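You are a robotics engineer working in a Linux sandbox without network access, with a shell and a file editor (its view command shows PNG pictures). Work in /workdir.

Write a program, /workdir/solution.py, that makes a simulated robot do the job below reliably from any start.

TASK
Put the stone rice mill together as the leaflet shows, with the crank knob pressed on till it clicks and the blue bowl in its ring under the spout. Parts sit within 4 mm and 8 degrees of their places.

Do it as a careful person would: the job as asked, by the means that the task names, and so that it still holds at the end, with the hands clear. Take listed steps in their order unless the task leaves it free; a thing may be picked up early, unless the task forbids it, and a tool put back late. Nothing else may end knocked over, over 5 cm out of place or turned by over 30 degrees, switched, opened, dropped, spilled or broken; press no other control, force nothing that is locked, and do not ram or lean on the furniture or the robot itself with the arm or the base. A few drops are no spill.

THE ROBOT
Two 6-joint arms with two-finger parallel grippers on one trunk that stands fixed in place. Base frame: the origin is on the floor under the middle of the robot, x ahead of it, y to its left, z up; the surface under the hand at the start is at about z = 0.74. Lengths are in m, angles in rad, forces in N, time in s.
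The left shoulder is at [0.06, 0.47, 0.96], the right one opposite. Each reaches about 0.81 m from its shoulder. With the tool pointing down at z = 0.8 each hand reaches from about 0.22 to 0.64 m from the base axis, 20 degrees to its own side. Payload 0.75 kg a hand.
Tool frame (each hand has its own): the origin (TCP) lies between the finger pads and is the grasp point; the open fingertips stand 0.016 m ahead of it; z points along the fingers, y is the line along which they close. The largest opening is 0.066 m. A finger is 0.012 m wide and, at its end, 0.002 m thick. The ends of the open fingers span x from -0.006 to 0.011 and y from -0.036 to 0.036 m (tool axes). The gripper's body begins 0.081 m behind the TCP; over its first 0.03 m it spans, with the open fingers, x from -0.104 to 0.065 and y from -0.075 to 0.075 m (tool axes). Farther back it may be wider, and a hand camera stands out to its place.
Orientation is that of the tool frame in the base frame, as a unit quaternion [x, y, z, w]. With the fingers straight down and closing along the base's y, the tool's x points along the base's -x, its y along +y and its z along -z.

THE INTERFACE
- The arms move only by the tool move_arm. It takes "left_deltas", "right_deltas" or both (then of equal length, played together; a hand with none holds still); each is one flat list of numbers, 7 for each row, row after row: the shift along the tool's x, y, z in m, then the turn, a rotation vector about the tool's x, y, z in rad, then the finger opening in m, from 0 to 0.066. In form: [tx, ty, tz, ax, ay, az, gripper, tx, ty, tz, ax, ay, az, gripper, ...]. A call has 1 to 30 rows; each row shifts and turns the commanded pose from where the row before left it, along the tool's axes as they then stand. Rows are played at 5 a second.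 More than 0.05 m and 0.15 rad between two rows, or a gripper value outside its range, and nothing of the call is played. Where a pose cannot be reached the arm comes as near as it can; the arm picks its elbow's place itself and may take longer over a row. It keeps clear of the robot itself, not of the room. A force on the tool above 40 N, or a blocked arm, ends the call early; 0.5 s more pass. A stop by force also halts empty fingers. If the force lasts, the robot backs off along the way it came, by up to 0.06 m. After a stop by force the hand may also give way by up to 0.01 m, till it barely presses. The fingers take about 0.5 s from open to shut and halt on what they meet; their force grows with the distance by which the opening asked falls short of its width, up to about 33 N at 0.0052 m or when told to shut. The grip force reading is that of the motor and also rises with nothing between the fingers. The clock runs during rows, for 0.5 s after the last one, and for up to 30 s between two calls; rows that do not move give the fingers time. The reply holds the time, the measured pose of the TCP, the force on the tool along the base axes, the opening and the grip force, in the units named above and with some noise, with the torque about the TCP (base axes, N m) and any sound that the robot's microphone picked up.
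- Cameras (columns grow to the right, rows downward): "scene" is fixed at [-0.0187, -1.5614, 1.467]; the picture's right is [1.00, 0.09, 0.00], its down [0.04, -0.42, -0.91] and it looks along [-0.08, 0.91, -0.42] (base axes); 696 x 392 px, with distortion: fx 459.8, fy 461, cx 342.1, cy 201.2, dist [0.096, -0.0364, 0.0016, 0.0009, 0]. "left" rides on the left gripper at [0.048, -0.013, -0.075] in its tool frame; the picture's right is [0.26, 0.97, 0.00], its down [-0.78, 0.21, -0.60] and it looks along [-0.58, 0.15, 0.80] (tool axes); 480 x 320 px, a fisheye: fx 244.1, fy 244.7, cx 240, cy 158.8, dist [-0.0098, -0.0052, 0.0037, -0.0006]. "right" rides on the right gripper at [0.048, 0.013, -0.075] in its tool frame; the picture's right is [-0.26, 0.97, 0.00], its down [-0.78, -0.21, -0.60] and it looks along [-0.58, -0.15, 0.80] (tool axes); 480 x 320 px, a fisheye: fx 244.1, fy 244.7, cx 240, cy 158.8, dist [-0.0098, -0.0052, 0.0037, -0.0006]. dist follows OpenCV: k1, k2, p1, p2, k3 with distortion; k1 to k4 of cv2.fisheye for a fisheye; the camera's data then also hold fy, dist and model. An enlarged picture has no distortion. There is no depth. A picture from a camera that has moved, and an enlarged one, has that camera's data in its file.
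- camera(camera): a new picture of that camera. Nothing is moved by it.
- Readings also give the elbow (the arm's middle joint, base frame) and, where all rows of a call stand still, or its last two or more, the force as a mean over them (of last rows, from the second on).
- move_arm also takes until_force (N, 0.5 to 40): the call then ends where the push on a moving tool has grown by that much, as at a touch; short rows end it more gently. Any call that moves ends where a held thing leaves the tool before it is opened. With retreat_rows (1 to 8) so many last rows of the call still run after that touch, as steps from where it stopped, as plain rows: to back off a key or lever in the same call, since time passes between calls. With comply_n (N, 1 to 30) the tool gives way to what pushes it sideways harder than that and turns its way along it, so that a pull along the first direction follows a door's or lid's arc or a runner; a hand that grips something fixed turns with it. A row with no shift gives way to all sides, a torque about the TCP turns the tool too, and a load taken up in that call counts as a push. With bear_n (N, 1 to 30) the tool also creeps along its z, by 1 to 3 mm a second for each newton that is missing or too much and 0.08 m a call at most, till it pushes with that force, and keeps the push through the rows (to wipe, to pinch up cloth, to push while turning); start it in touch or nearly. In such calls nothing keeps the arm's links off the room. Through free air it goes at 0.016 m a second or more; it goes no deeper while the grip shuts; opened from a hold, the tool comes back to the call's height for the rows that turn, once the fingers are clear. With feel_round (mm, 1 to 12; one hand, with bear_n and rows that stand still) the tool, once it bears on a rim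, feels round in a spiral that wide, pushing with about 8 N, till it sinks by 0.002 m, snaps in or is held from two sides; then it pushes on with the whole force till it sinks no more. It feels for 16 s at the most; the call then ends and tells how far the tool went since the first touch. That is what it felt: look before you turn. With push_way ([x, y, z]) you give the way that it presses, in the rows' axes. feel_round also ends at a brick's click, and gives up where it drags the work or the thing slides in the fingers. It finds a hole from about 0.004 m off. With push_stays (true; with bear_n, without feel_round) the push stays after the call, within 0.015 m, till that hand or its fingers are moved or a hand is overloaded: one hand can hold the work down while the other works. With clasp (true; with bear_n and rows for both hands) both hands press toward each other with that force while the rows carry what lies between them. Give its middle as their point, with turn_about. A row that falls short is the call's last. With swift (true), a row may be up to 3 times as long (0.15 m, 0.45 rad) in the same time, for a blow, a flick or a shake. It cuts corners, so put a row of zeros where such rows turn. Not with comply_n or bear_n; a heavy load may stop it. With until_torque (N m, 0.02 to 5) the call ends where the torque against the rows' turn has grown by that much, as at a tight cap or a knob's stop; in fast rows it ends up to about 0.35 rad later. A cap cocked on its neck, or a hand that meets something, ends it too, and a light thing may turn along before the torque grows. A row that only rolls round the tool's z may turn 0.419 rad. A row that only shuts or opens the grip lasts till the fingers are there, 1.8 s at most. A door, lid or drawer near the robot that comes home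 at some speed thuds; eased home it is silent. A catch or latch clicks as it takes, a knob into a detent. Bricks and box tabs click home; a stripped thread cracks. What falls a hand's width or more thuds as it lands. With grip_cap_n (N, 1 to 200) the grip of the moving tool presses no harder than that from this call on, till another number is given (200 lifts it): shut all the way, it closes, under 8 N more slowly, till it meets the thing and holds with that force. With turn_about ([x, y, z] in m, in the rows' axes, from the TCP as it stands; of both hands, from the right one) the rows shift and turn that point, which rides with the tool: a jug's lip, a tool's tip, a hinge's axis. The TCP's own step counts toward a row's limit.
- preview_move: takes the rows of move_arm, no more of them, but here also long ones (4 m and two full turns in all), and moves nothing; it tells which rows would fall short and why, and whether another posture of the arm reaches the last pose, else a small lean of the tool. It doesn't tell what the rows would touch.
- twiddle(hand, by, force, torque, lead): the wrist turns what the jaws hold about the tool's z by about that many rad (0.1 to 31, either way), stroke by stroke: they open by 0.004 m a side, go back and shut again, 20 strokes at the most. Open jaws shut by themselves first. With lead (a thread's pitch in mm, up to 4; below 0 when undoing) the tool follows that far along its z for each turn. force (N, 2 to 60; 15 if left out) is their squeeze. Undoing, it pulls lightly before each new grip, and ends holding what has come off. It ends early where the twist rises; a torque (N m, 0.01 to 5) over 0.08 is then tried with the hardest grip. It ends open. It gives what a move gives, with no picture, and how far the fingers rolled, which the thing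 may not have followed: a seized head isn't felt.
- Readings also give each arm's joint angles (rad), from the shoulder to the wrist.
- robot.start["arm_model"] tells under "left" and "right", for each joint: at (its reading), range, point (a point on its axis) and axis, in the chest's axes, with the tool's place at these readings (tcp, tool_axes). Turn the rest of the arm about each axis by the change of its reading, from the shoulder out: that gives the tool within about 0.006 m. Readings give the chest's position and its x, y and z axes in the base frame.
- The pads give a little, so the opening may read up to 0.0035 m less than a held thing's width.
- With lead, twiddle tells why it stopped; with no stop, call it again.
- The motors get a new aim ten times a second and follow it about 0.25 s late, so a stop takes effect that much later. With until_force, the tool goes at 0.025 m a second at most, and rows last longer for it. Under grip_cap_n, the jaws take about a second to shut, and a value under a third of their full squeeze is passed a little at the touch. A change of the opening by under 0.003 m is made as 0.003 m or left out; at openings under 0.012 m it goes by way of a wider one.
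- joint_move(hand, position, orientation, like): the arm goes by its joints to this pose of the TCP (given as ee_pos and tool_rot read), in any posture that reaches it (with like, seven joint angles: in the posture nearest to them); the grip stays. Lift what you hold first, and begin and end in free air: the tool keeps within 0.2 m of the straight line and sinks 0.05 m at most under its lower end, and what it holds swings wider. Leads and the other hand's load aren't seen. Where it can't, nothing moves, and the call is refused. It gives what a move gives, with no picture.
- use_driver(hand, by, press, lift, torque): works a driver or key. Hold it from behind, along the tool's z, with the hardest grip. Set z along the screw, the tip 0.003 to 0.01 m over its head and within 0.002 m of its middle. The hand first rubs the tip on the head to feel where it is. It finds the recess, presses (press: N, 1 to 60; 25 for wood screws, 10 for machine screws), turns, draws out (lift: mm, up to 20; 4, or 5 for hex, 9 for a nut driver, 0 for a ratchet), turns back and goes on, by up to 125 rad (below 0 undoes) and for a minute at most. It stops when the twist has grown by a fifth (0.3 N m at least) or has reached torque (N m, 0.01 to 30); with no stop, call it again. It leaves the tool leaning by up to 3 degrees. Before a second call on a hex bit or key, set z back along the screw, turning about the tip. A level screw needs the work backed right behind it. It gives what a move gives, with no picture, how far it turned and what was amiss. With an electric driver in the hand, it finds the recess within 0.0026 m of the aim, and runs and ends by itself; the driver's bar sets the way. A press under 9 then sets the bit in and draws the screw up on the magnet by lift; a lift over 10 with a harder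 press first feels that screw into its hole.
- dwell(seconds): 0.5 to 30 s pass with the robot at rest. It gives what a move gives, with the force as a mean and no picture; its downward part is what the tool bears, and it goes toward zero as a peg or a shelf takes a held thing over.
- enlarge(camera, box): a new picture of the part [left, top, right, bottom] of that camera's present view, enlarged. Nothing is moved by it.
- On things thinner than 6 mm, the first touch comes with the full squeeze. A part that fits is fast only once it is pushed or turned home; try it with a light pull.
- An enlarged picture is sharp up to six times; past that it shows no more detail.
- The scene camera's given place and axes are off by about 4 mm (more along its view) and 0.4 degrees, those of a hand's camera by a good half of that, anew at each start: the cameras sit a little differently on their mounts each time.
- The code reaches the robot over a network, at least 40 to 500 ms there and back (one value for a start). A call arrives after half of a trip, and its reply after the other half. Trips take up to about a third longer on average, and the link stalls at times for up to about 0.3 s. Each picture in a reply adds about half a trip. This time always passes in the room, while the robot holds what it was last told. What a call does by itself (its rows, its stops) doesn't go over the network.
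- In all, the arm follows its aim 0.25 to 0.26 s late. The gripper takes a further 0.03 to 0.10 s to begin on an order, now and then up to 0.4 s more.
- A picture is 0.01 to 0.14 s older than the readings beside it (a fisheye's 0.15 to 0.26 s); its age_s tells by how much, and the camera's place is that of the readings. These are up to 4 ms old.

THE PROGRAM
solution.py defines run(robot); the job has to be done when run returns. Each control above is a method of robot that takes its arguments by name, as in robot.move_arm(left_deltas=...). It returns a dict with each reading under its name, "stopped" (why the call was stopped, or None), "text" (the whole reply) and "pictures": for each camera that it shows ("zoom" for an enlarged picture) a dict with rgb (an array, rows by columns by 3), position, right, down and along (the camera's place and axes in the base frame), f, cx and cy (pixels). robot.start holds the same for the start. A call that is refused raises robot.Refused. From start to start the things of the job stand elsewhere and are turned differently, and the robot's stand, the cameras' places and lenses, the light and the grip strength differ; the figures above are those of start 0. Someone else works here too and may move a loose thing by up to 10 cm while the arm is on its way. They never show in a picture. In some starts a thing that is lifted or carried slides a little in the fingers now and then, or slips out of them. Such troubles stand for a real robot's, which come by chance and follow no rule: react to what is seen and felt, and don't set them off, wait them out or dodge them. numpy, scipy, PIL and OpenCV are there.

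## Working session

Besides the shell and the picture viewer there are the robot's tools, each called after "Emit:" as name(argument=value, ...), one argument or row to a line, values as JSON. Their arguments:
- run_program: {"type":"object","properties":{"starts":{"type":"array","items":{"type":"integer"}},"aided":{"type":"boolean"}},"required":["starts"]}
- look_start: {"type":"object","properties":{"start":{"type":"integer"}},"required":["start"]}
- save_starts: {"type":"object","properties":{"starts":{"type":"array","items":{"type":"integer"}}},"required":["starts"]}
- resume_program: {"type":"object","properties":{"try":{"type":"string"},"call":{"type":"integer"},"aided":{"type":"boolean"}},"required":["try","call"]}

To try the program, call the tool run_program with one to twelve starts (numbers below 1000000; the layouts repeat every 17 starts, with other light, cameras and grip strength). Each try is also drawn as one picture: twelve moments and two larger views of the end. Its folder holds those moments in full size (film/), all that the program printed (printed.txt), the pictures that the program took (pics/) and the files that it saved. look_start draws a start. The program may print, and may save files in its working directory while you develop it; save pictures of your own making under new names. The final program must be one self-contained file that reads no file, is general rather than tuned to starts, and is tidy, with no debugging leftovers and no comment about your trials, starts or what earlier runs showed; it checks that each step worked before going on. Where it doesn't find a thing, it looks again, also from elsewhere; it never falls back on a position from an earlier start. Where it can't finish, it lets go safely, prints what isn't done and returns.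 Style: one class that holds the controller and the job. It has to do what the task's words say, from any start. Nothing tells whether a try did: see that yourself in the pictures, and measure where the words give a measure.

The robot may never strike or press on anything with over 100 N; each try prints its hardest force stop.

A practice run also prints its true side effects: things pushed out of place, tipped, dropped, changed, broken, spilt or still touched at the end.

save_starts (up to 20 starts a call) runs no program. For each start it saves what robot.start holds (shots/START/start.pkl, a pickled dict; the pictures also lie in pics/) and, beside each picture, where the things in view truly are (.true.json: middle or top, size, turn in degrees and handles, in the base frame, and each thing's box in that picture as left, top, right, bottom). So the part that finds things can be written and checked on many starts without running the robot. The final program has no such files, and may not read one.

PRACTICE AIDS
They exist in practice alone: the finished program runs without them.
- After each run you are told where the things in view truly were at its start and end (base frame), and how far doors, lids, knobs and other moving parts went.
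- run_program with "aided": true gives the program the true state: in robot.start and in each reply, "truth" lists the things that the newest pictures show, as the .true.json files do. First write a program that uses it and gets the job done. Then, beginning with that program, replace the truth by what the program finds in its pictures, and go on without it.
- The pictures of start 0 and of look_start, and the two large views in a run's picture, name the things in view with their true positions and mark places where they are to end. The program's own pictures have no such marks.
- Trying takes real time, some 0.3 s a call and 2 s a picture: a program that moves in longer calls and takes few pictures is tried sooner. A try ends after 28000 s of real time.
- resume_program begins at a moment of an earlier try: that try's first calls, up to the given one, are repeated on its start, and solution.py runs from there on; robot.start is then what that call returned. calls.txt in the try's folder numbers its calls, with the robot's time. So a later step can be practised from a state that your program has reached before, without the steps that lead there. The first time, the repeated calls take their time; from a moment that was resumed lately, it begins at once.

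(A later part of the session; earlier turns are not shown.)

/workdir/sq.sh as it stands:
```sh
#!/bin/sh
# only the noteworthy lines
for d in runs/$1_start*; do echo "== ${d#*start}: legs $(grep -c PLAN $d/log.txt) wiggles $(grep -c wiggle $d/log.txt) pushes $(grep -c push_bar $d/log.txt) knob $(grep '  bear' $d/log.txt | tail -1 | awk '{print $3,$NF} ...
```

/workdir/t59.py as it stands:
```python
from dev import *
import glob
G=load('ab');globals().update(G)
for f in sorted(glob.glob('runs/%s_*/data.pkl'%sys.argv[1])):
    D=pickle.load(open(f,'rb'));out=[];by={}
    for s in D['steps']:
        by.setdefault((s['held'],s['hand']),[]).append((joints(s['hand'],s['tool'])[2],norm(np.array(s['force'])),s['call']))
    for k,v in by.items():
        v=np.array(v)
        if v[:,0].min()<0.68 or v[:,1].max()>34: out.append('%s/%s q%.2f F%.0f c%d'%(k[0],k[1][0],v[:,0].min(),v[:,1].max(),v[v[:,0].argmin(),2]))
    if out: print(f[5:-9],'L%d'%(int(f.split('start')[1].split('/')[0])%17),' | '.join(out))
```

Emit:
run_program(
  starts=[273,274,275,276,277,278,279,280,281,282,283,284],
)

```text
start 273: the program ran to its end; ended at 783 s after 635 calls; force stops 0; side effects: none; picture: runs/064_start273/film.png
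truly, at the start (base frame, m): mill base middle [0.487, -0.098, 0.808], turned -91.0 degrees; pivot peg middle [0.289, -0.532, 0.748], turned -174.0 degrees; bronze bush middle [0.455, -0.376, 0.761], turned -82.0 degrees; top stone middle [0.498, 0.247, 0.782], turned 74.0 degrees; crank pin middle [0.268, -0.451, 0.797], turned 9.0 degrees; crank grip middle [0.38, 0.11, 0.779], turned 147.0 degrees; rice hopper middle [0.605, -0.324, 0.785], turned 81.0 degrees; small blue bowl middle [0.309, -0.052, 0.773], turned -179.0 degrees; crank knob middle [0.358, 0.279, 0.762], turned -154.0 degrees; mill board middle [0.448, -0.07, 0.753], turned -91.0 degrees
truly, at the end (base frame, m): mill base middle [0.487, -0.098, 0.808], turned -91.0 degrees; pivot peg middle [0.489, -0.041, 0.863], turned -170.0 degrees; bronze bush middle [0.49, -0.041, 0.873], turned -43.0 degrees; top stone middle [0.491, -0.024, 0.894], turned 89.0 degrees; crank pin middle [0.492, 0.041, 0.949], turned -42.0 degrees; crank grip middle [0.492, 0.04, 0.956], turned -169.0 degrees; rice hopper middle [0.452, -0.041, 0.921], turned 111.0 degrees; small blue bowl middle [0.486, -0.21, 0.785], turned 180.0 degrees; crank knob middle [0.492, 0.041, 0.996], turned 71.0 degrees

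start 274: the program ran to its end; ended at 1206 s after 858 calls; force stops 0; side effects: none; picture: runs/064_start274/film.png
truly, at the start (base frame, m): mill base middle [0.525, 0.074, 0.808], turned -164.0 degrees; pivot peg middle [0.561, -0.366, 0.748], turned 178.0 degrees; bronze bush middle [0.478, -0.249, 0.761], turned -91.0 degrees; top stone middle [0.657, 0.38, 0.782], turned 62.0 degrees; crank pin middle [0.363, -0.3, 0.785], turned -140.0 degrees; crank grip middle [0.497, 0.267, 0.779], turned -14.0 degrees; rice hopper middle [0.698, -0.18, 0.785], turned -126.0 degrees; small blue bowl middle [0.396, -0.168, 0.774], turned -104.0 degrees; crank knob middle [0.49, 0.457, 0.762], turned -13.0 degrees; mill board middle [0.551, 0.078, 0.753], turned -90.0 degrees
truly, at the end (base frame, m): mill base middle [0.525, 0.074, 0.808], turned -164.0 degrees; pivot peg middle [0.581, 0.089, 0.865], turned -63.0 degrees; bronze bush middle [0.581, 0.088, 0.873], turned -45.0 degrees; top stone middle [0.598, 0.093, 0.894], turned 18.0 degrees; crank pin middle [0.66, 0.113, 0.949], turned -110.0 degrees; crank grip middle [0.661, 0.113, 0.956], turned 61.0 degrees; rice hopper middle [0.569, 0.124, 0.921], turned -75.0 degrees; small blue bowl middle [0.417, 0.043, 0.785], turned -100.0 degrees; crank knob middle [0.66, 0.113, 0.996], turned -151.0 degrees

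start 275: the program ran to its end; ended at 1304 s after 889 calls; force stops 0; side effects: none; picture: runs/064_start275/film.png
truly, at the start (base frame, m): mill base middle [0.534, -0.09, 0.808], turned -92.0 degrees; pivot peg middle [0.491, -0.275, 0.775], turned -26.0 degrees; bronze bush middle [0.401, -0.402, 0.761], turned -110.0 degrees; top stone middle [0.499, 0.164, 0.782], turned -11.0 degrees; crank pin middle [0.429, -0.295, 0.797], turned -77.0 degrees; crank grip middle [0.351, 0.154, 0.779], turned 26.0 degrees; rice hopper middle [0.578, -0.344, 0.785], turned -124.0 degrees; small blue bowl middle [0.342, -0.172, 0.773], turned -121.0 degrees; crank knob middle [0.332, 0.227, 0.762], turned -29.0 degrees; mill board middle [0.495, -0.061, 0.753], turned -92.0 degrees
truly, at the end (base frame, m): mill base middle [0.535, -0.089, 0.808], turned -92.0 degrees; pivot peg middle [0.538, -0.032, 0.865], turned 54.0 degrees; bronze bush middle [0.539, -0.032, 0.873], turned 42.0 degrees; top stone middle [0.54, -0.015, 0.894], turned 89.0 degrees; crank pin middle [0.541, 0.05, 0.949], turned -34.0 degrees; crank grip middle [0.541, 0.051, 0.956], turned -98.0 degrees; rice hopper middle [0.501, -0.032, 0.921], turned -96.0 degrees; small blue bowl middle [0.531, -0.202, 0.785], turned -134.0 degrees; crank knob middle [0.541, 0.05, 0.996], turned -151.0 degrees

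start 276: the program ran to its end; ended at 1223 s after 913 calls; force stops 0; side effects: none; picture: runs/064_start276/film.png
truly, at the start (base frame, m): mill base middle [0.492, 0.074, 0.808], turned -91.0 degrees; pivot peg middle [0.366, -0.223, 0.775], turned 30.0 degrees; bronze bush middle [0.299, -0.254, 0.761], turned 115.0 degrees; top stone middle [0.546, 0.342, 0.782], turned -83.0 degrees; crank pin middle [0.376, -0.279, 0.797], turned 21.0 degrees; crank grip middle [0.322, 0.176, 0.779], turned 125.0 degrees; rice hopper middle [0.659, -0.24, 0.761], turned 86.0 degrees; small blue bowl middle [0.323, -0.001, 0.773], turned 96.0 degrees; crank knob middle [0.303, 0.113, 0.762], turned -76.0 degrees; mill board middle [0.452, 0.103, 0.753], turned -91.0 degrees
truly, at the end (base frame, m): mill base middle [0.492, 0.074, 0.808], turned -91.0 degrees; pivot peg middle [0.493, 0.132, 0.863], turned 55.0 degrees; bronze bush middle [0.493, 0.133, 0.873], turned -59.0 degrees; top stone middle [0.494, 0.151, 0.894], turned 90.0 degrees; crank pin middle [0.494, 0.216, 0.949], turned 58.0 degrees; crank grip middle [0.493, 0.215, 0.956], turned 140.0 degrees; rice hopper middle [0.454, 0.134, 0.921], turned 157.0 degrees; small blue bowl middle [0.49, -0.037, 0.785], turned 90.0 degrees; crank knob middle [0.494, 0.216, 0.996], turned -45.0 degrees; purple puto pack middle [0.446, -0.585, 0.762], turned 3.0 degrees

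start 277: the program ran to its end; ended at 1008 s after 798 calls; force stops 0; side effects: none; picture: runs/064_start277/film.png
truly, at the start (base frame, m): mill base middle [0.54, -0.031, 0.808], turned -89.0 degrees; pivot peg middle [0.374, -0.383, 0.775], turned 169.0 degrees; bronze bush middle [0.445, -0.448, 0.753], turned 0.0 degrees; top stone middle [0.587, 0.281, 0.782], turned -32.0 degrees; crank pin middle [0.429, -0.24, 0.797], turned 19.0 degrees; crank grip middle [0.354, 0.256, 0.779], turned 15.0 degrees; rice hopper middle [0.56, -0.368, 0.785], turned 117.0 degrees; small blue bowl middle [0.339, -0.065, 0.773], turned 115.0 degrees; crank knob middle [0.327, 0.128, 0.762], turned -54.0 degrees; mill board middle [0.5, -0.004, 0.753], turned -89.0 degrees
truly, at the end (base frame, m): mill base middle [0.541, -0.031, 0.808], turned -89.0 degrees; pivot peg middle [0.541, 0.027, 0.863], turned -56.0 degrees; bronze bush middle [0.541, 0.026, 0.873], turned 156.0 degrees; top stone middle [0.541, 0.043, 0.894], turned 92.0 degrees; crank pin middle [0.539, 0.108, 0.949], turned 62.0 degrees; crank grip middle [0.54, 0.108, 0.956], turned 119.0 degrees; rice hopper middle [0.503, 0.025, 0.921], turned 29.0 degrees; small blue bowl middle [0.542, -0.143, 0.785], turned 100.0 degrees; crank knob middle [0.539, 0.108, 0.996], turned 79.0 degrees

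start 278: the program ran to its end; ended at 1109 s after 895 calls; force stops 0; side effects: none; picture: runs/064_start278/film.png
truly, at the start (base frame, m): mill base middle [0.533, 0.054, 0.808], turned -89.0 degrees; pivot peg middle [0.349, 0.104, 0.775], turned 2.0 degrees; bronze bush middle [0.543, -0.186, 0.761], turned 163.0 degrees; top stone middle [0.562, 0.378, 0.782], turned -98.0 degrees; crank pin middle [0.417, -0.325, 0.797], turned -3.0 degrees; crank grip middle [0.423, 0.376, 0.779], turned 95.0 degrees; rice hopper middle [0.692, -0.184, 0.773], turned 109.0 degrees; small blue bowl middle [0.337, 0.005, 0.773], turned -2.0 degrees; crank knob middle [0.429, 0.435, 0.762], turned -15.0 degrees; mill board middle [0.492, 0.08, 0.753], turned -89.0 degrees
truly, at the end (base frame, m): mill base middle [0.533, 0.054, 0.808], turned -89.0 degrees; pivot peg middle [0.531, 0.111, 0.863], turned 31.0 degrees; top stone middle [0.532, 0.128, 0.894], turned 92.0 degrees; crank pin middle [0.53, 0.194, 0.949], turned 56.0 degrees; crank grip middle [0.531, 0.194, 0.956], turned 33.0 degrees; rice hopper middle [0.495, 0.109, 0.921], turned 155.0 degrees; small blue bowl middle [0.536, -0.057, 0.785], turned -44.0 degrees; crank knob middle [0.53, 0.194, 0.996], turned 3.0 degrees; purple puto pack middle [0.496, -0.635, 0.762], turned 3.0 degrees

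start 279: the program ran to its end; ended at 1091 s after 838 calls; force stops 0; side effects: none; picture: runs/064_start279/film.png
truly, at the start (base frame, m): mill base middle [0.586, 0.006, 0.808], turned -93.0 degrees; pivot peg middle [0.389, -0.24, 0.775], turned -138.0 degrees; bronze bush middle [0.588, -0.386, 0.761], turned -54.0 degrees; top stone middle [0.638, 0.265, 0.782], turned 167.0 degrees; crank pin middle [0.422, -0.387, 0.785], turned 12.0 degrees; crank grip middle [0.46, 0.185, 0.779], turned 20.0 degrees; rice hopper middle [0.663, -0.26, 0.785], turned -167.0 degrees; small blue bowl middle [0.393, -0.101, 0.773], turned 146.0 degrees; crank knob middle [0.472, 0.358, 0.762], turned -93.0 degrees; mill board middle [0.548, 0.036, 0.753], turned -93.0 degrees
truly, at the end (base frame, m): mill base middle [0.587, 0.006, 0.808], turned -93.0 degrees; pivot peg middle [0.59, 0.063, 0.863], turned -60.0 degrees; top stone middle [0.592, 0.08, 0.894], turned 87.0 degrees; crank pin middle [0.595, 0.145, 0.949], turned 113.0 degrees; crank grip middle [0.595, 0.144, 0.956], turned 108.0 degrees; rice hopper middle [0.553, 0.064, 0.921], turned -125.0 degrees; small blue bowl middle [0.583, -0.106, 0.785], turned 97.0 degrees; crank knob middle [0.595, 0.145, 0.996], turned 9.0 degrees

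start 280: the program ran to its end; ended at 877 s after 732 calls; force stops 0; side effects: none; picture: runs/064_start280/film.png
truly, at the start (base frame, m): mill base middle [0.541, -0.149, 0.808], turned -90.0 degrees; pivot peg middle [0.544, -0.527, 0.775], turned -76.0 degrees; bronze bush middle [0.511, -0.342, 0.761], turned 60.0 degrees; top stone middle [0.503, 0.164, 0.782], turned 101.0 degrees; crank pin middle [0.331, -0.367, 0.797], turned 113.0 degrees; crank grip middle [0.354, -0.029, 0.779], turned -155.0 degrees; rice hopper middle [0.645, -0.484, 0.785], turned 20.0 degrees; small blue bowl middle [0.326, -0.27, 0.773], turned 89.0 degrees; crank knob middle [0.35, 0.22, 0.762], turned -59.0 degrees; mill board middle [0.501, -0.122, 0.753], turned -90.0 degrees
truly, at the end (base frame, m): mill base middle [0.542, -0.149, 0.808], turned -90.0 degrees; bronze bush middle [0.543, -0.091, 0.873], turned 23.0 degrees; top stone middle [0.543, -0.072, 0.894], turned 91.0 degrees; crank pin middle [0.543, -0.007, 0.949], turned -127.0 degrees; crank grip middle [0.543, -0.006, 0.956], turned -102.0 degrees; rice hopper middle [0.505, -0.09, 0.921], turned 66.0 degrees; small blue bowl middle [0.542, -0.262, 0.785], turned 102.0 degrees; crank knob middle [0.543, -0.007, 0.996], turned -179.0 degrees

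start 281: the program ran to its end; ended at 1184 s after 780 calls; force stops 0; side effects: none; picture: runs/064_start281/film.png
truly, at the start (base frame, m): mill base middle [0.559, 0.139, 0.808], turned -3.0 degrees; pivot peg middle [0.39, -0.274, 0.748], turned -1.0 degrees; bronze bush middle [0.399, -0.123, 0.761], turned 27.0 degrees; top stone middle [0.543, 0.427, 0.782], turned 165.0 degrees; crank pin middle [0.586, -0.233, 0.797], turned -7.0 degrees; crank grip middle [0.398, 0.361, 0.779], turned 179.0 degrees; rice hopper middle [0.633, -0.141, 0.785], turned -35.0 degrees; small blue bowl middle [0.315, -0.118, 0.773], turned 2.0 degrees; crank knob middle [0.316, 0.256, 0.762], turned -169.0 degrees; mill board middle [0.484, 0.181, 0.753], turned -89.0 degrees
truly, at the end (base frame, m): mill base middle [0.56, 0.139, 0.808], turned -3.0 degrees; pivot peg middle [0.502, 0.141, 0.863], turned -158.0 degrees; bronze bush middle [0.501, 0.141, 0.873], turned 147.0 degrees; top stone middle [0.484, 0.142, 0.894], turned 177.0 degrees; crank grip middle [0.418, 0.145, 0.956], turned 148.0 degrees; rice hopper middle [0.499, 0.103, 0.921], turned -40.0 degrees; small blue bowl middle [0.672, 0.133, 0.785], turned 40.0 degrees; crank knob middle [0.418, 0.145, 0.996], turned 166.0 degrees; purple puto pack middle [0.496, -0.535, 0.762], turned 3.0 degrees; mill board middle [0.484, 0.181, 0.753], turned -89.0 degrees

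start 282: the program ran to its end; ended at 1011 s after 742 calls; force stops 0; side effects: none; picture: runs/064_start282/film.png
truly, at the start (base frame, m): mill base middle [0.491, -0.099, 0.808], turned -90.0 degrees; pivot peg middle [0.492, -0.459, 0.775], turned -36.0 degrees; bronze bush middle [0.402, -0.388, 0.761], turned 126.0 degrees; top stone middle [0.497, 0.211, 0.782], turned 45.0 degrees; crank pin middle [0.453, -0.391, 0.797], turned -86.0 degrees; crank grip middle [0.295, 0.057, 0.779], turned 0.0 degrees; rice hopper middle [0.663, -0.427, 0.761], turned -92.0 degrees; small blue bowl middle [0.309, -0.217, 0.773], turned -177.0 degrees; crank knob middle [0.284, 0.227, 0.762], turned -82.0 degrees; mill board middle [0.451, -0.072, 0.753], turned -90.0 degrees
truly, at the end (base frame, m): mill base middle [0.491, -0.1, 0.808], turned -90.0 degrees; pivot peg middle [0.492, -0.042, 0.863], turned 11.0 degrees; bronze bush middle [0.492, -0.043, 0.873], turned -166.0 degrees; top stone middle [0.492, -0.026, 0.894], turned 92.0 degrees; crank pin middle [0.49, 0.04, 0.949], turned -174.0 degrees; crank grip middle [0.49, 0.039, 0.956], turned -105.0 degrees; rice hopper middle [0.454, -0.044, 0.921], turned -38.0 degrees; small blue bowl middle [0.491, -0.212, 0.785], turned -179.0 degrees; crank knob middle [0.49, 0.04, 0.996], turned 38.0 degrees

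start 283: the program ran to its end; ended at 894 s after 751 calls; force stops 0; side effects: none; picture: runs/064_start283/film.png
truly, at the start (base frame, m): mill base middle [0.492, -0.187, 0.808], turned -88.0 degrees; pivot peg middle [0.244, -0.352, 0.748], turned -76.0 degrees; bronze bush middle [0.493, -0.471, 0.761], turned 15.0 degrees; top stone middle [0.483, 0.109, 0.782], turned -70.0 degrees; crank pin middle [0.395, -0.49, 0.797], turned -46.0 degrees; crank grip middle [0.318, 0.107, 0.779], turned 85.0 degrees; rice hopper middle [0.658, -0.275, 0.773], turned -97.0 degrees; small blue bowl middle [0.475, -0.569, 0.773], turned -4.0 degrees; crank knob middle [0.286, 0.24, 0.762], turned 22.0 degrees; mill board middle [0.452, -0.16, 0.753], turned -88.0 degrees
truly, at the end (base frame, m): mill base middle [0.493, -0.187, 0.808], turned -88.0 degrees; pivot peg middle [0.492, -0.129, 0.863], turned 103.0 degrees; bronze bush middle [0.492, -0.128, 0.873], turned 47.0 degrees; top stone middle [0.492, -0.11, 0.894], turned 93.0 degrees; crank pin middle [0.49, -0.045, 0.949], turned -123.0 degrees; crank grip middle [0.49, -0.045, 0.956], turned 73.0 degrees; rice hopper middle [0.455, -0.129, 0.921], turned -66.0 degrees; small blue bowl middle [0.496, -0.298, 0.785], turned 26.0 degrees; crank knob middle [0.49, -0.045, 0.996], turned 113.0 degrees; mill board middle [0.452, -0.16, 0.753], turned -88.0 degrees

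start 284: the program ran to its end; ended at 1276 s after 935 calls; force stops 0; side effects: none; picture: runs/064_start284/film.png
truly, at the start (base frame, m): mill base middle [0.544, -0.107, 0.808], turned -90.0 degrees; pivot peg middle [0.521, -0.371, 0.775], turned 101.0 degrees; bronze bush middle [0.394, -0.113, 0.761], turned 50.0 degrees; top stone middle [0.579, 0.213, 0.782], turned -34.0 degrees; crank pin middle [0.327, -0.363, 0.797], turned 124.0 degrees; crank grip middle [0.424, 0.116, 0.779], turned 86.0 degrees; rice hopper middle [0.677, -0.343, 0.785], turned 106.0 degrees; small blue bowl middle [0.353, -0.25, 0.773], turned 126.0 degrees; crank knob middle [0.437, 0.241, 0.762], turned 150.0 degrees; mill board middle [0.504, -0.079, 0.753], turned -90.0 degrees
truly, at the end (base frame, m): mill base middle [0.546, -0.106, 0.808], turned -90.0 degrees; bronze bush middle [0.548, -0.049, 0.873], turned -107.0 degrees; top stone middle [0.549, -0.032, 0.894], turned 91.0 degrees; crank pin middle [0.548, 0.033, 0.949], turned 167.0 degrees; crank grip middle [0.548, 0.034, 0.956], turned 162.0 degrees; rice hopper middle [0.51, -0.049, 0.921], turned 136.0 degrees; small blue bowl middle [0.546, -0.219, 0.785], turned 124.0 degrees; crank knob middle [0.548, 0.033, 0.996], turned 29.0 degrees
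```

```bash
cd /workdir; export OMP_NUM_THREADS=1; ./sq.sh 064 | cut -c1-170; python3 t59.py 064; cat chk.py
```

```text
== 273: legs 8 wiggles 2 pushes 1 knob -10 True pokes 0 bowl [ 1.2 -0.6 -0.4] True
== 274: legs 14 wiggles 3 pushes 1 knob -8 True pokes 0 bowl [ 0.4  0.7 -0.4] True
  STOP stopped in row 8 (left hand): the held thing left the tool
PRINT Trouble: the left arm was stopped: stopped in row 8 (left hand): the held thing left the tool
  SEEK stone [0.7  0.35 0.87]
  SEEK knob [0.49 0.46 0.76]
== 275: legs 10 wiggles 1 pushes 4 knob -9 True pokes 0 bowl [ 0.9  0.3 -0.2] True
== 276: legs 16 wiggles 6 pushes 0 knob -11 True pokes 1 bowl [ 1.   0.6 -0.6] True
  STOP stopped in row 6 (right hand): the held thing left the tool
PRINT Trouble: the right arm was stopped: stopped in row 6 (right hand): the held thing left the tool
  SEEK bush [ 0.3  -0.25  0.8 ]
  SEEK bush [ 0.3  -0.25  0.76]
  STOP stopped in row 7 (left hand): the held thing left the tool
PRINT Trouble: the left arm was stopped: stopped in row 7 (left hand): the held thing left the tool
  SEEK stone [0.58 0.35 0.84]
== 277: legs 12 wiggles 4 pushes 1 knob -9 True pokes 0 bowl [ 0.5 -0.3 -0.5] True
  SEEK hopper [ 0.56 -0.37  0.79]
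== 278: legs 14 wiggles 0 pushes 0 knob -9 True pokes 0 bowl [ 0.2  1.7 -0.4] True
  STOP stopped in row 6 (right hand): the held thing left the tool
PRINT Trouble: the right arm was stopped: stopped in row 6 (right hand): the held thing left the tool
  SEEK bush [ 0.54 -0.19  0.8 ]
  SEEK bush [ 0.54 -0.18  0.76]
== 279: legs 12 wiggles 5 pushes 1 knob -10 True pokes 0 bowl [ 1.7  0.4 -0.2] True
  SEEK bush [ 0.61 -0.4   0.75]
== 280: legs 10 wiggles 1 pushes 2 knob -9 True pokes 0 bowl [ 0.2 -0.3  0. ] True
== 281: legs 11 wiggles 5 pushes 0 knob -8 True pokes 1 bowl [ 0.2 -0.3 -0.4] True
== 282: legs 9 wiggles 1 pushes 2 knob -8 True pokes 0 bowl [ 0.1  0.  -0.2] True
== 283: legs 10 wiggles 1 pushes 1 knob -7 True pokes 0 bowl [-0.9  0.7  0.5] True
== 284: legs 10 wiggles 6 pushes 5 knob -9 True pokes 0 bowl [-0.2  0.5 -0.2] True
064_start274 L2 peg/r q0.52 F23 c104
064_start276 L4 stone/l q0.61 F19 c402
064_start277 L5 hopper/r q0.63 F25 c677
064_start279 L7 stone/l q0.70 F38 c328
064_start280 L8 stone/r q0.67 F34 c280
064_start281 L9 peg/r q0.56 F16 c111 | bowl/l q0.58 F28 c751
064_start282 L10 None/r q0.66 F29 c309 | stone/l q0.55 F34 c229
# usage: python3 chk.py < text with "truly, at the end" lines
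import re,sys,numpy as np
for line in sys.stdin:
    if not line.strip(): continue
    tag,line=line.split(':',1)
    T={m[1].strip():(np.array(eval(m[2]))*1e3,float(m[3])) for m in re.finditer(r'([a-z ]+) middle (\[.*?\]), turned (-?[\d.]+)',line)}
    c,a=T['mill base'];a=np.radians(a);u=np.array([np.cos(a),np.sin(a),0]);v=np.array([-u[1],u[0],0]);o=c*[1,1,0]-57.5*u;Z=np.array([0,0,1])
    W={'top stone':o-17.5*u+894*Z,'crank pin':o-83*u+949*Z,'crank grip':o-83*u+956*Z,'crank knob':o-83*u+996*Z,'rice hopper':o-38*v+921*Z,'small blue bowl':o+169.5*u+785*Z,'pivot peg':o+863*Z,'bronze bush':o+873*Z}
    print(tag,' '.join('%s %.1f'%(n.split()[-1],np.linalg.norm(T[n][0]-w)) for n,w in W.items() if n in T),'turn %.0f'%((T['top stone'][1]-np.degrees(a))%360-180))
```

```bash
cd /workdir; export OMP_NUM_THREADS=1; python3 chk.py <<'E'
273: mill base middle [0.487, -0.098, 0.808], turned -91.0 degrees; pivot peg middle [0.489, -0.041, 0.863], turned -170.0 degrees; bronze bush middle [0.49, -0.041, 0.873], turned -43.0 degrees; top stone middle [0.491, -0.024, 0.894], turned 89.0 degrees; crank pin middle [0.492, 0.041, 0.949], turned -42.0 degrees; crank grip middle [0.492, 0.04, 0.956], turned -169.0 degrees; rice hopper middle [0.452, -0.041, 0.921], turned 111.0 degrees; small blue bowl middle [0.486, -0.21, 0.785], turned 180.0 degrees; crank knob middle [0.492, 0.041, 0.996], turned 71.0 degrees
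274: mill base middle [0.525, 0.074, 0.808], turned -164.0 degrees; pivot peg middle [0.581, 0.089, 0.865], turned -63.0 degrees; bronze bush middle [0.581, 0.088, 0.873], turned -45.0 degrees; top stone middle [0.598, 0.093, 0.894], turned 18.0 degrees; crank pin middle [0.66, 0.113, 0.949], turned -110.0 degrees; crank grip middle [0.661, 0.113, 0.956], turned 61.0 degrees; rice hopper middle [0.569, 0.124, 0.921], turned -75.0 degrees; small blue bowl middle [0.417, 0.043, 0.785], turned -100.0 degrees; crank knob middle [0.66, 0.113, 0.996], turned -151.0 degrees
275: mill base middle [0.535, -0.089, 0.808], turned -92.0 degrees; pivot peg middle [0.538, -0.032, 0.865], turned 54.0 degrees; bronze bush middle [0.539, -0.032, 0.873], turned 42.0 degrees; top stone middle [0.54, -0.015, 0.894], turned 89.0 degrees; crank pin middle [0.541, 0.05, 0.949], turned -34.0 degrees; crank grip middle [0.541, 0.051, 0.956], turned -98.0 degrees; rice hopper middle [0.501, -0.032, 0.921], turned -96.0 degrees; small blue bowl middle [0.531, -0.202, 0.785], turned -134.0 degrees; crank knob middle [0.541, 0.05, 0.996], turned -151.0 degrees
282: mill base middle [0.491, -0.1, 0.808], turned -90.0 degrees; pivot peg middle [0.492, -0.042, 0.863], turned 11.0 degrees; bronze bush middle [0.492, -0.043, 0.873], turned -166.0 degrees; top stone middle [0.492, -0.026, 0.894], turned 92.0 degrees; crank pin middle [0.49, 0.04, 0.949], turned -174.0 degrees; crank grip middle [0.49, 0.039, 0.956], turned -105.0 degrees; rice hopper middle [0.454, -0.044, 0.921], turned -38.0 degrees; small blue bowl middle [0.491, -0.212, 0.785], turned -179.0 degrees; crank knob middle [0.49, 0.04, 0.996], turned 38.0 degrees
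284: mill base middle [0.546, -0.106, 0.808], turned -90.0 degrees; bronze bush middle [0.548, -0.049, 0.873], turned -107.0 degrees; top stone middle [0.549, -0.032, 0.894], turned 91.0 degrees; crank pin middle [0.548, 0.033, 0.949], turned 167.0 degrees; crank grip middle [0.548, 0.034, 0.956], turned 162.0 degrees; rice hopper middle [0.51, -0.049, 0.921], turned 136.0 degrees; small blue bowl middle [0.546, -0.219, 0.785], turned 124.0 degrees; crank knob middle [0.548, 0.033, 0.996], turned 29.0 degrees
E
grep -n "peg" runs/064_start274/log.txt | head -30; grep -n "pressed\|wiggle" runs/064_start274/log.txt | head; echo; grep -n "peg" runs/064_start275/log.txt | head -30;  grep -n "pressed\|wiggle" runs/064_start275/log.txt | head
```

```text
273 stone 2.9 pin 2.9 grip 3.6 knob 2.9 hopper 2.3 bowl 1.0 peg 1.1 bush 2.1 turn 0
274 stone 1.9 pin 0.3 grip 1.0 knob 0.3 hopper 2.5 bowl 0.4 peg 2.3 bush 2.0 turn 2
275 stone 2.6 pin 1.8 grip 1.2 knob 1.8 hopper 2.7 bowl 1.1 peg 2.3 bush 2.0 turn 1
282 stone 1.4 pin 1.1 grip 1.8 knob 1.1 hopper 1.8 bowl 0.0 peg 1.1 bush 1.1 turn 2
284 stone 3.2 pin 2.5 grip 2.1 knob 2.5 hopper 2.1 bowl 1.0 bush 2.1 turn 1
7:    identify#2 peg 0.01 [478.  455.6 775.7] t0 y0 cpu 1.3
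15:    identify#7 peg 0.05 [687.8 163.8 872.5] t92 y94 cpu 0.7
18:    identify#9 peg 0.84 [ 559.6 -366.8  748.6] t91 y87 cpu 1.8
20:   peg 1.00 [ 559.6 -366.8  748.6] t91 y87 
28:PLAN peg right cost 7.2 29 seat t=156 cpu 2.5
29:  refresh#10 peg 1.00 [ 560.2 -366.9  748.8] t90 y-92 cpu 0.5
47:  load#11 c97 peg 0.88 slid [1.2 0.1 1.7] [-0.   4.4 -0. ] tilt 3.1 | tgt 0.80/752 [ 0.3 -0.2  0.5] rel [-0.4  0.  24.7] cpu 0.7
56:  load#12 c107 peg 0.89 slid [ 0.  0. -0.] [-0.  -0.1 -0.1] tilt 0.4 | tgt 0.77/814 [ 0.2 -0.3  0.5] rel [ 0.   0.1 13.9] cpu 0.6
85:  load#13 c131 peg 0.88 slid [-1.5 -0.  -3. ] [ 0.1 -4.1  0.2] tilt 3.0 | tgt 0.70/958 [ 0.8 -0.4  0.5] rel [ -0.3  -0.7 -23.8] cpu 0.6
88:  confirm#14 peg 0.90/127 0.74 [-0.3 -0.5 -0.1] True
65:  pressed c113 to 23.9
66:  wiggle 2.0
69:  pressed c115 to 19.1
70:  wiggle 2.0
84:  pressed c128 to 0.2
127:  pressed c176 to 0.6
181:  pressed c234 to 0.6
298:  pressed c359 to -0.4
406:  pressed c474 to 1.8
463:  pressed c535 to -1.7

6:    identify#1 peg 0.03 [333.2 233.7 775.7] t0 y0 cpu 2.1
14:    identify#7 peg 0.71 [ 497.  -274.2  775.5] t0 y0 cpu 0.8
25:   peg 1.00 [ 497.  -274.2  775.5] t0 y0 
33:PLAN peg right cost 2.9 30 seat t=180 cpu 1.4
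34:  refresh#14 peg 1.00 [ 497.6 -273.3  775.3] t0 y-75 cpu 0.3
49:  load#15 c100 peg 0.86 slid [ 0.1 -0.  -0.9] [-0.1  0.3  0. ] tilt 1.8 | tgt 0.77/868 [-0.4 -0.1  0.5] rel [-0.8 -4.7 28.9] cpu 0.5
54:  load#16 c106 peg 0.88 slid [ 0.3 -0.1 -0.1] [ 0.   0.3 -0. ] tilt 0.9 | tgt 0.78/842 [-0.3 -0.2  0.4] rel [-2.2  0.7 12.3] cpu 0.6
81:  load#17 c132 peg 0.88 slid [ 0.8 -0.2 -0.4] [ 0.5  1.2 -0.3] tilt 0.5 | tgt 0.72/754 [-0.1  0.1  0.5] rel [  0.3   0.1 -24.1] cpu 0.6
84:  confirm#18 peg 0.82/116 0.73 [ 0.1  0.2 -0.2] True
80:  pressed c129 to 0.1
141:  pressed c196 to 0.3
187:  pressed c249 to 0.1
247:  pressed c314 to 1.2
483:  pressed c561 to 0.5
539:  pressed c618 to -1.9
600:  pressed c683 to 8.4
601:  wiggle 2.0
608:  pressed c689 to -0.9
658:  pressed c743 to 0.6
```

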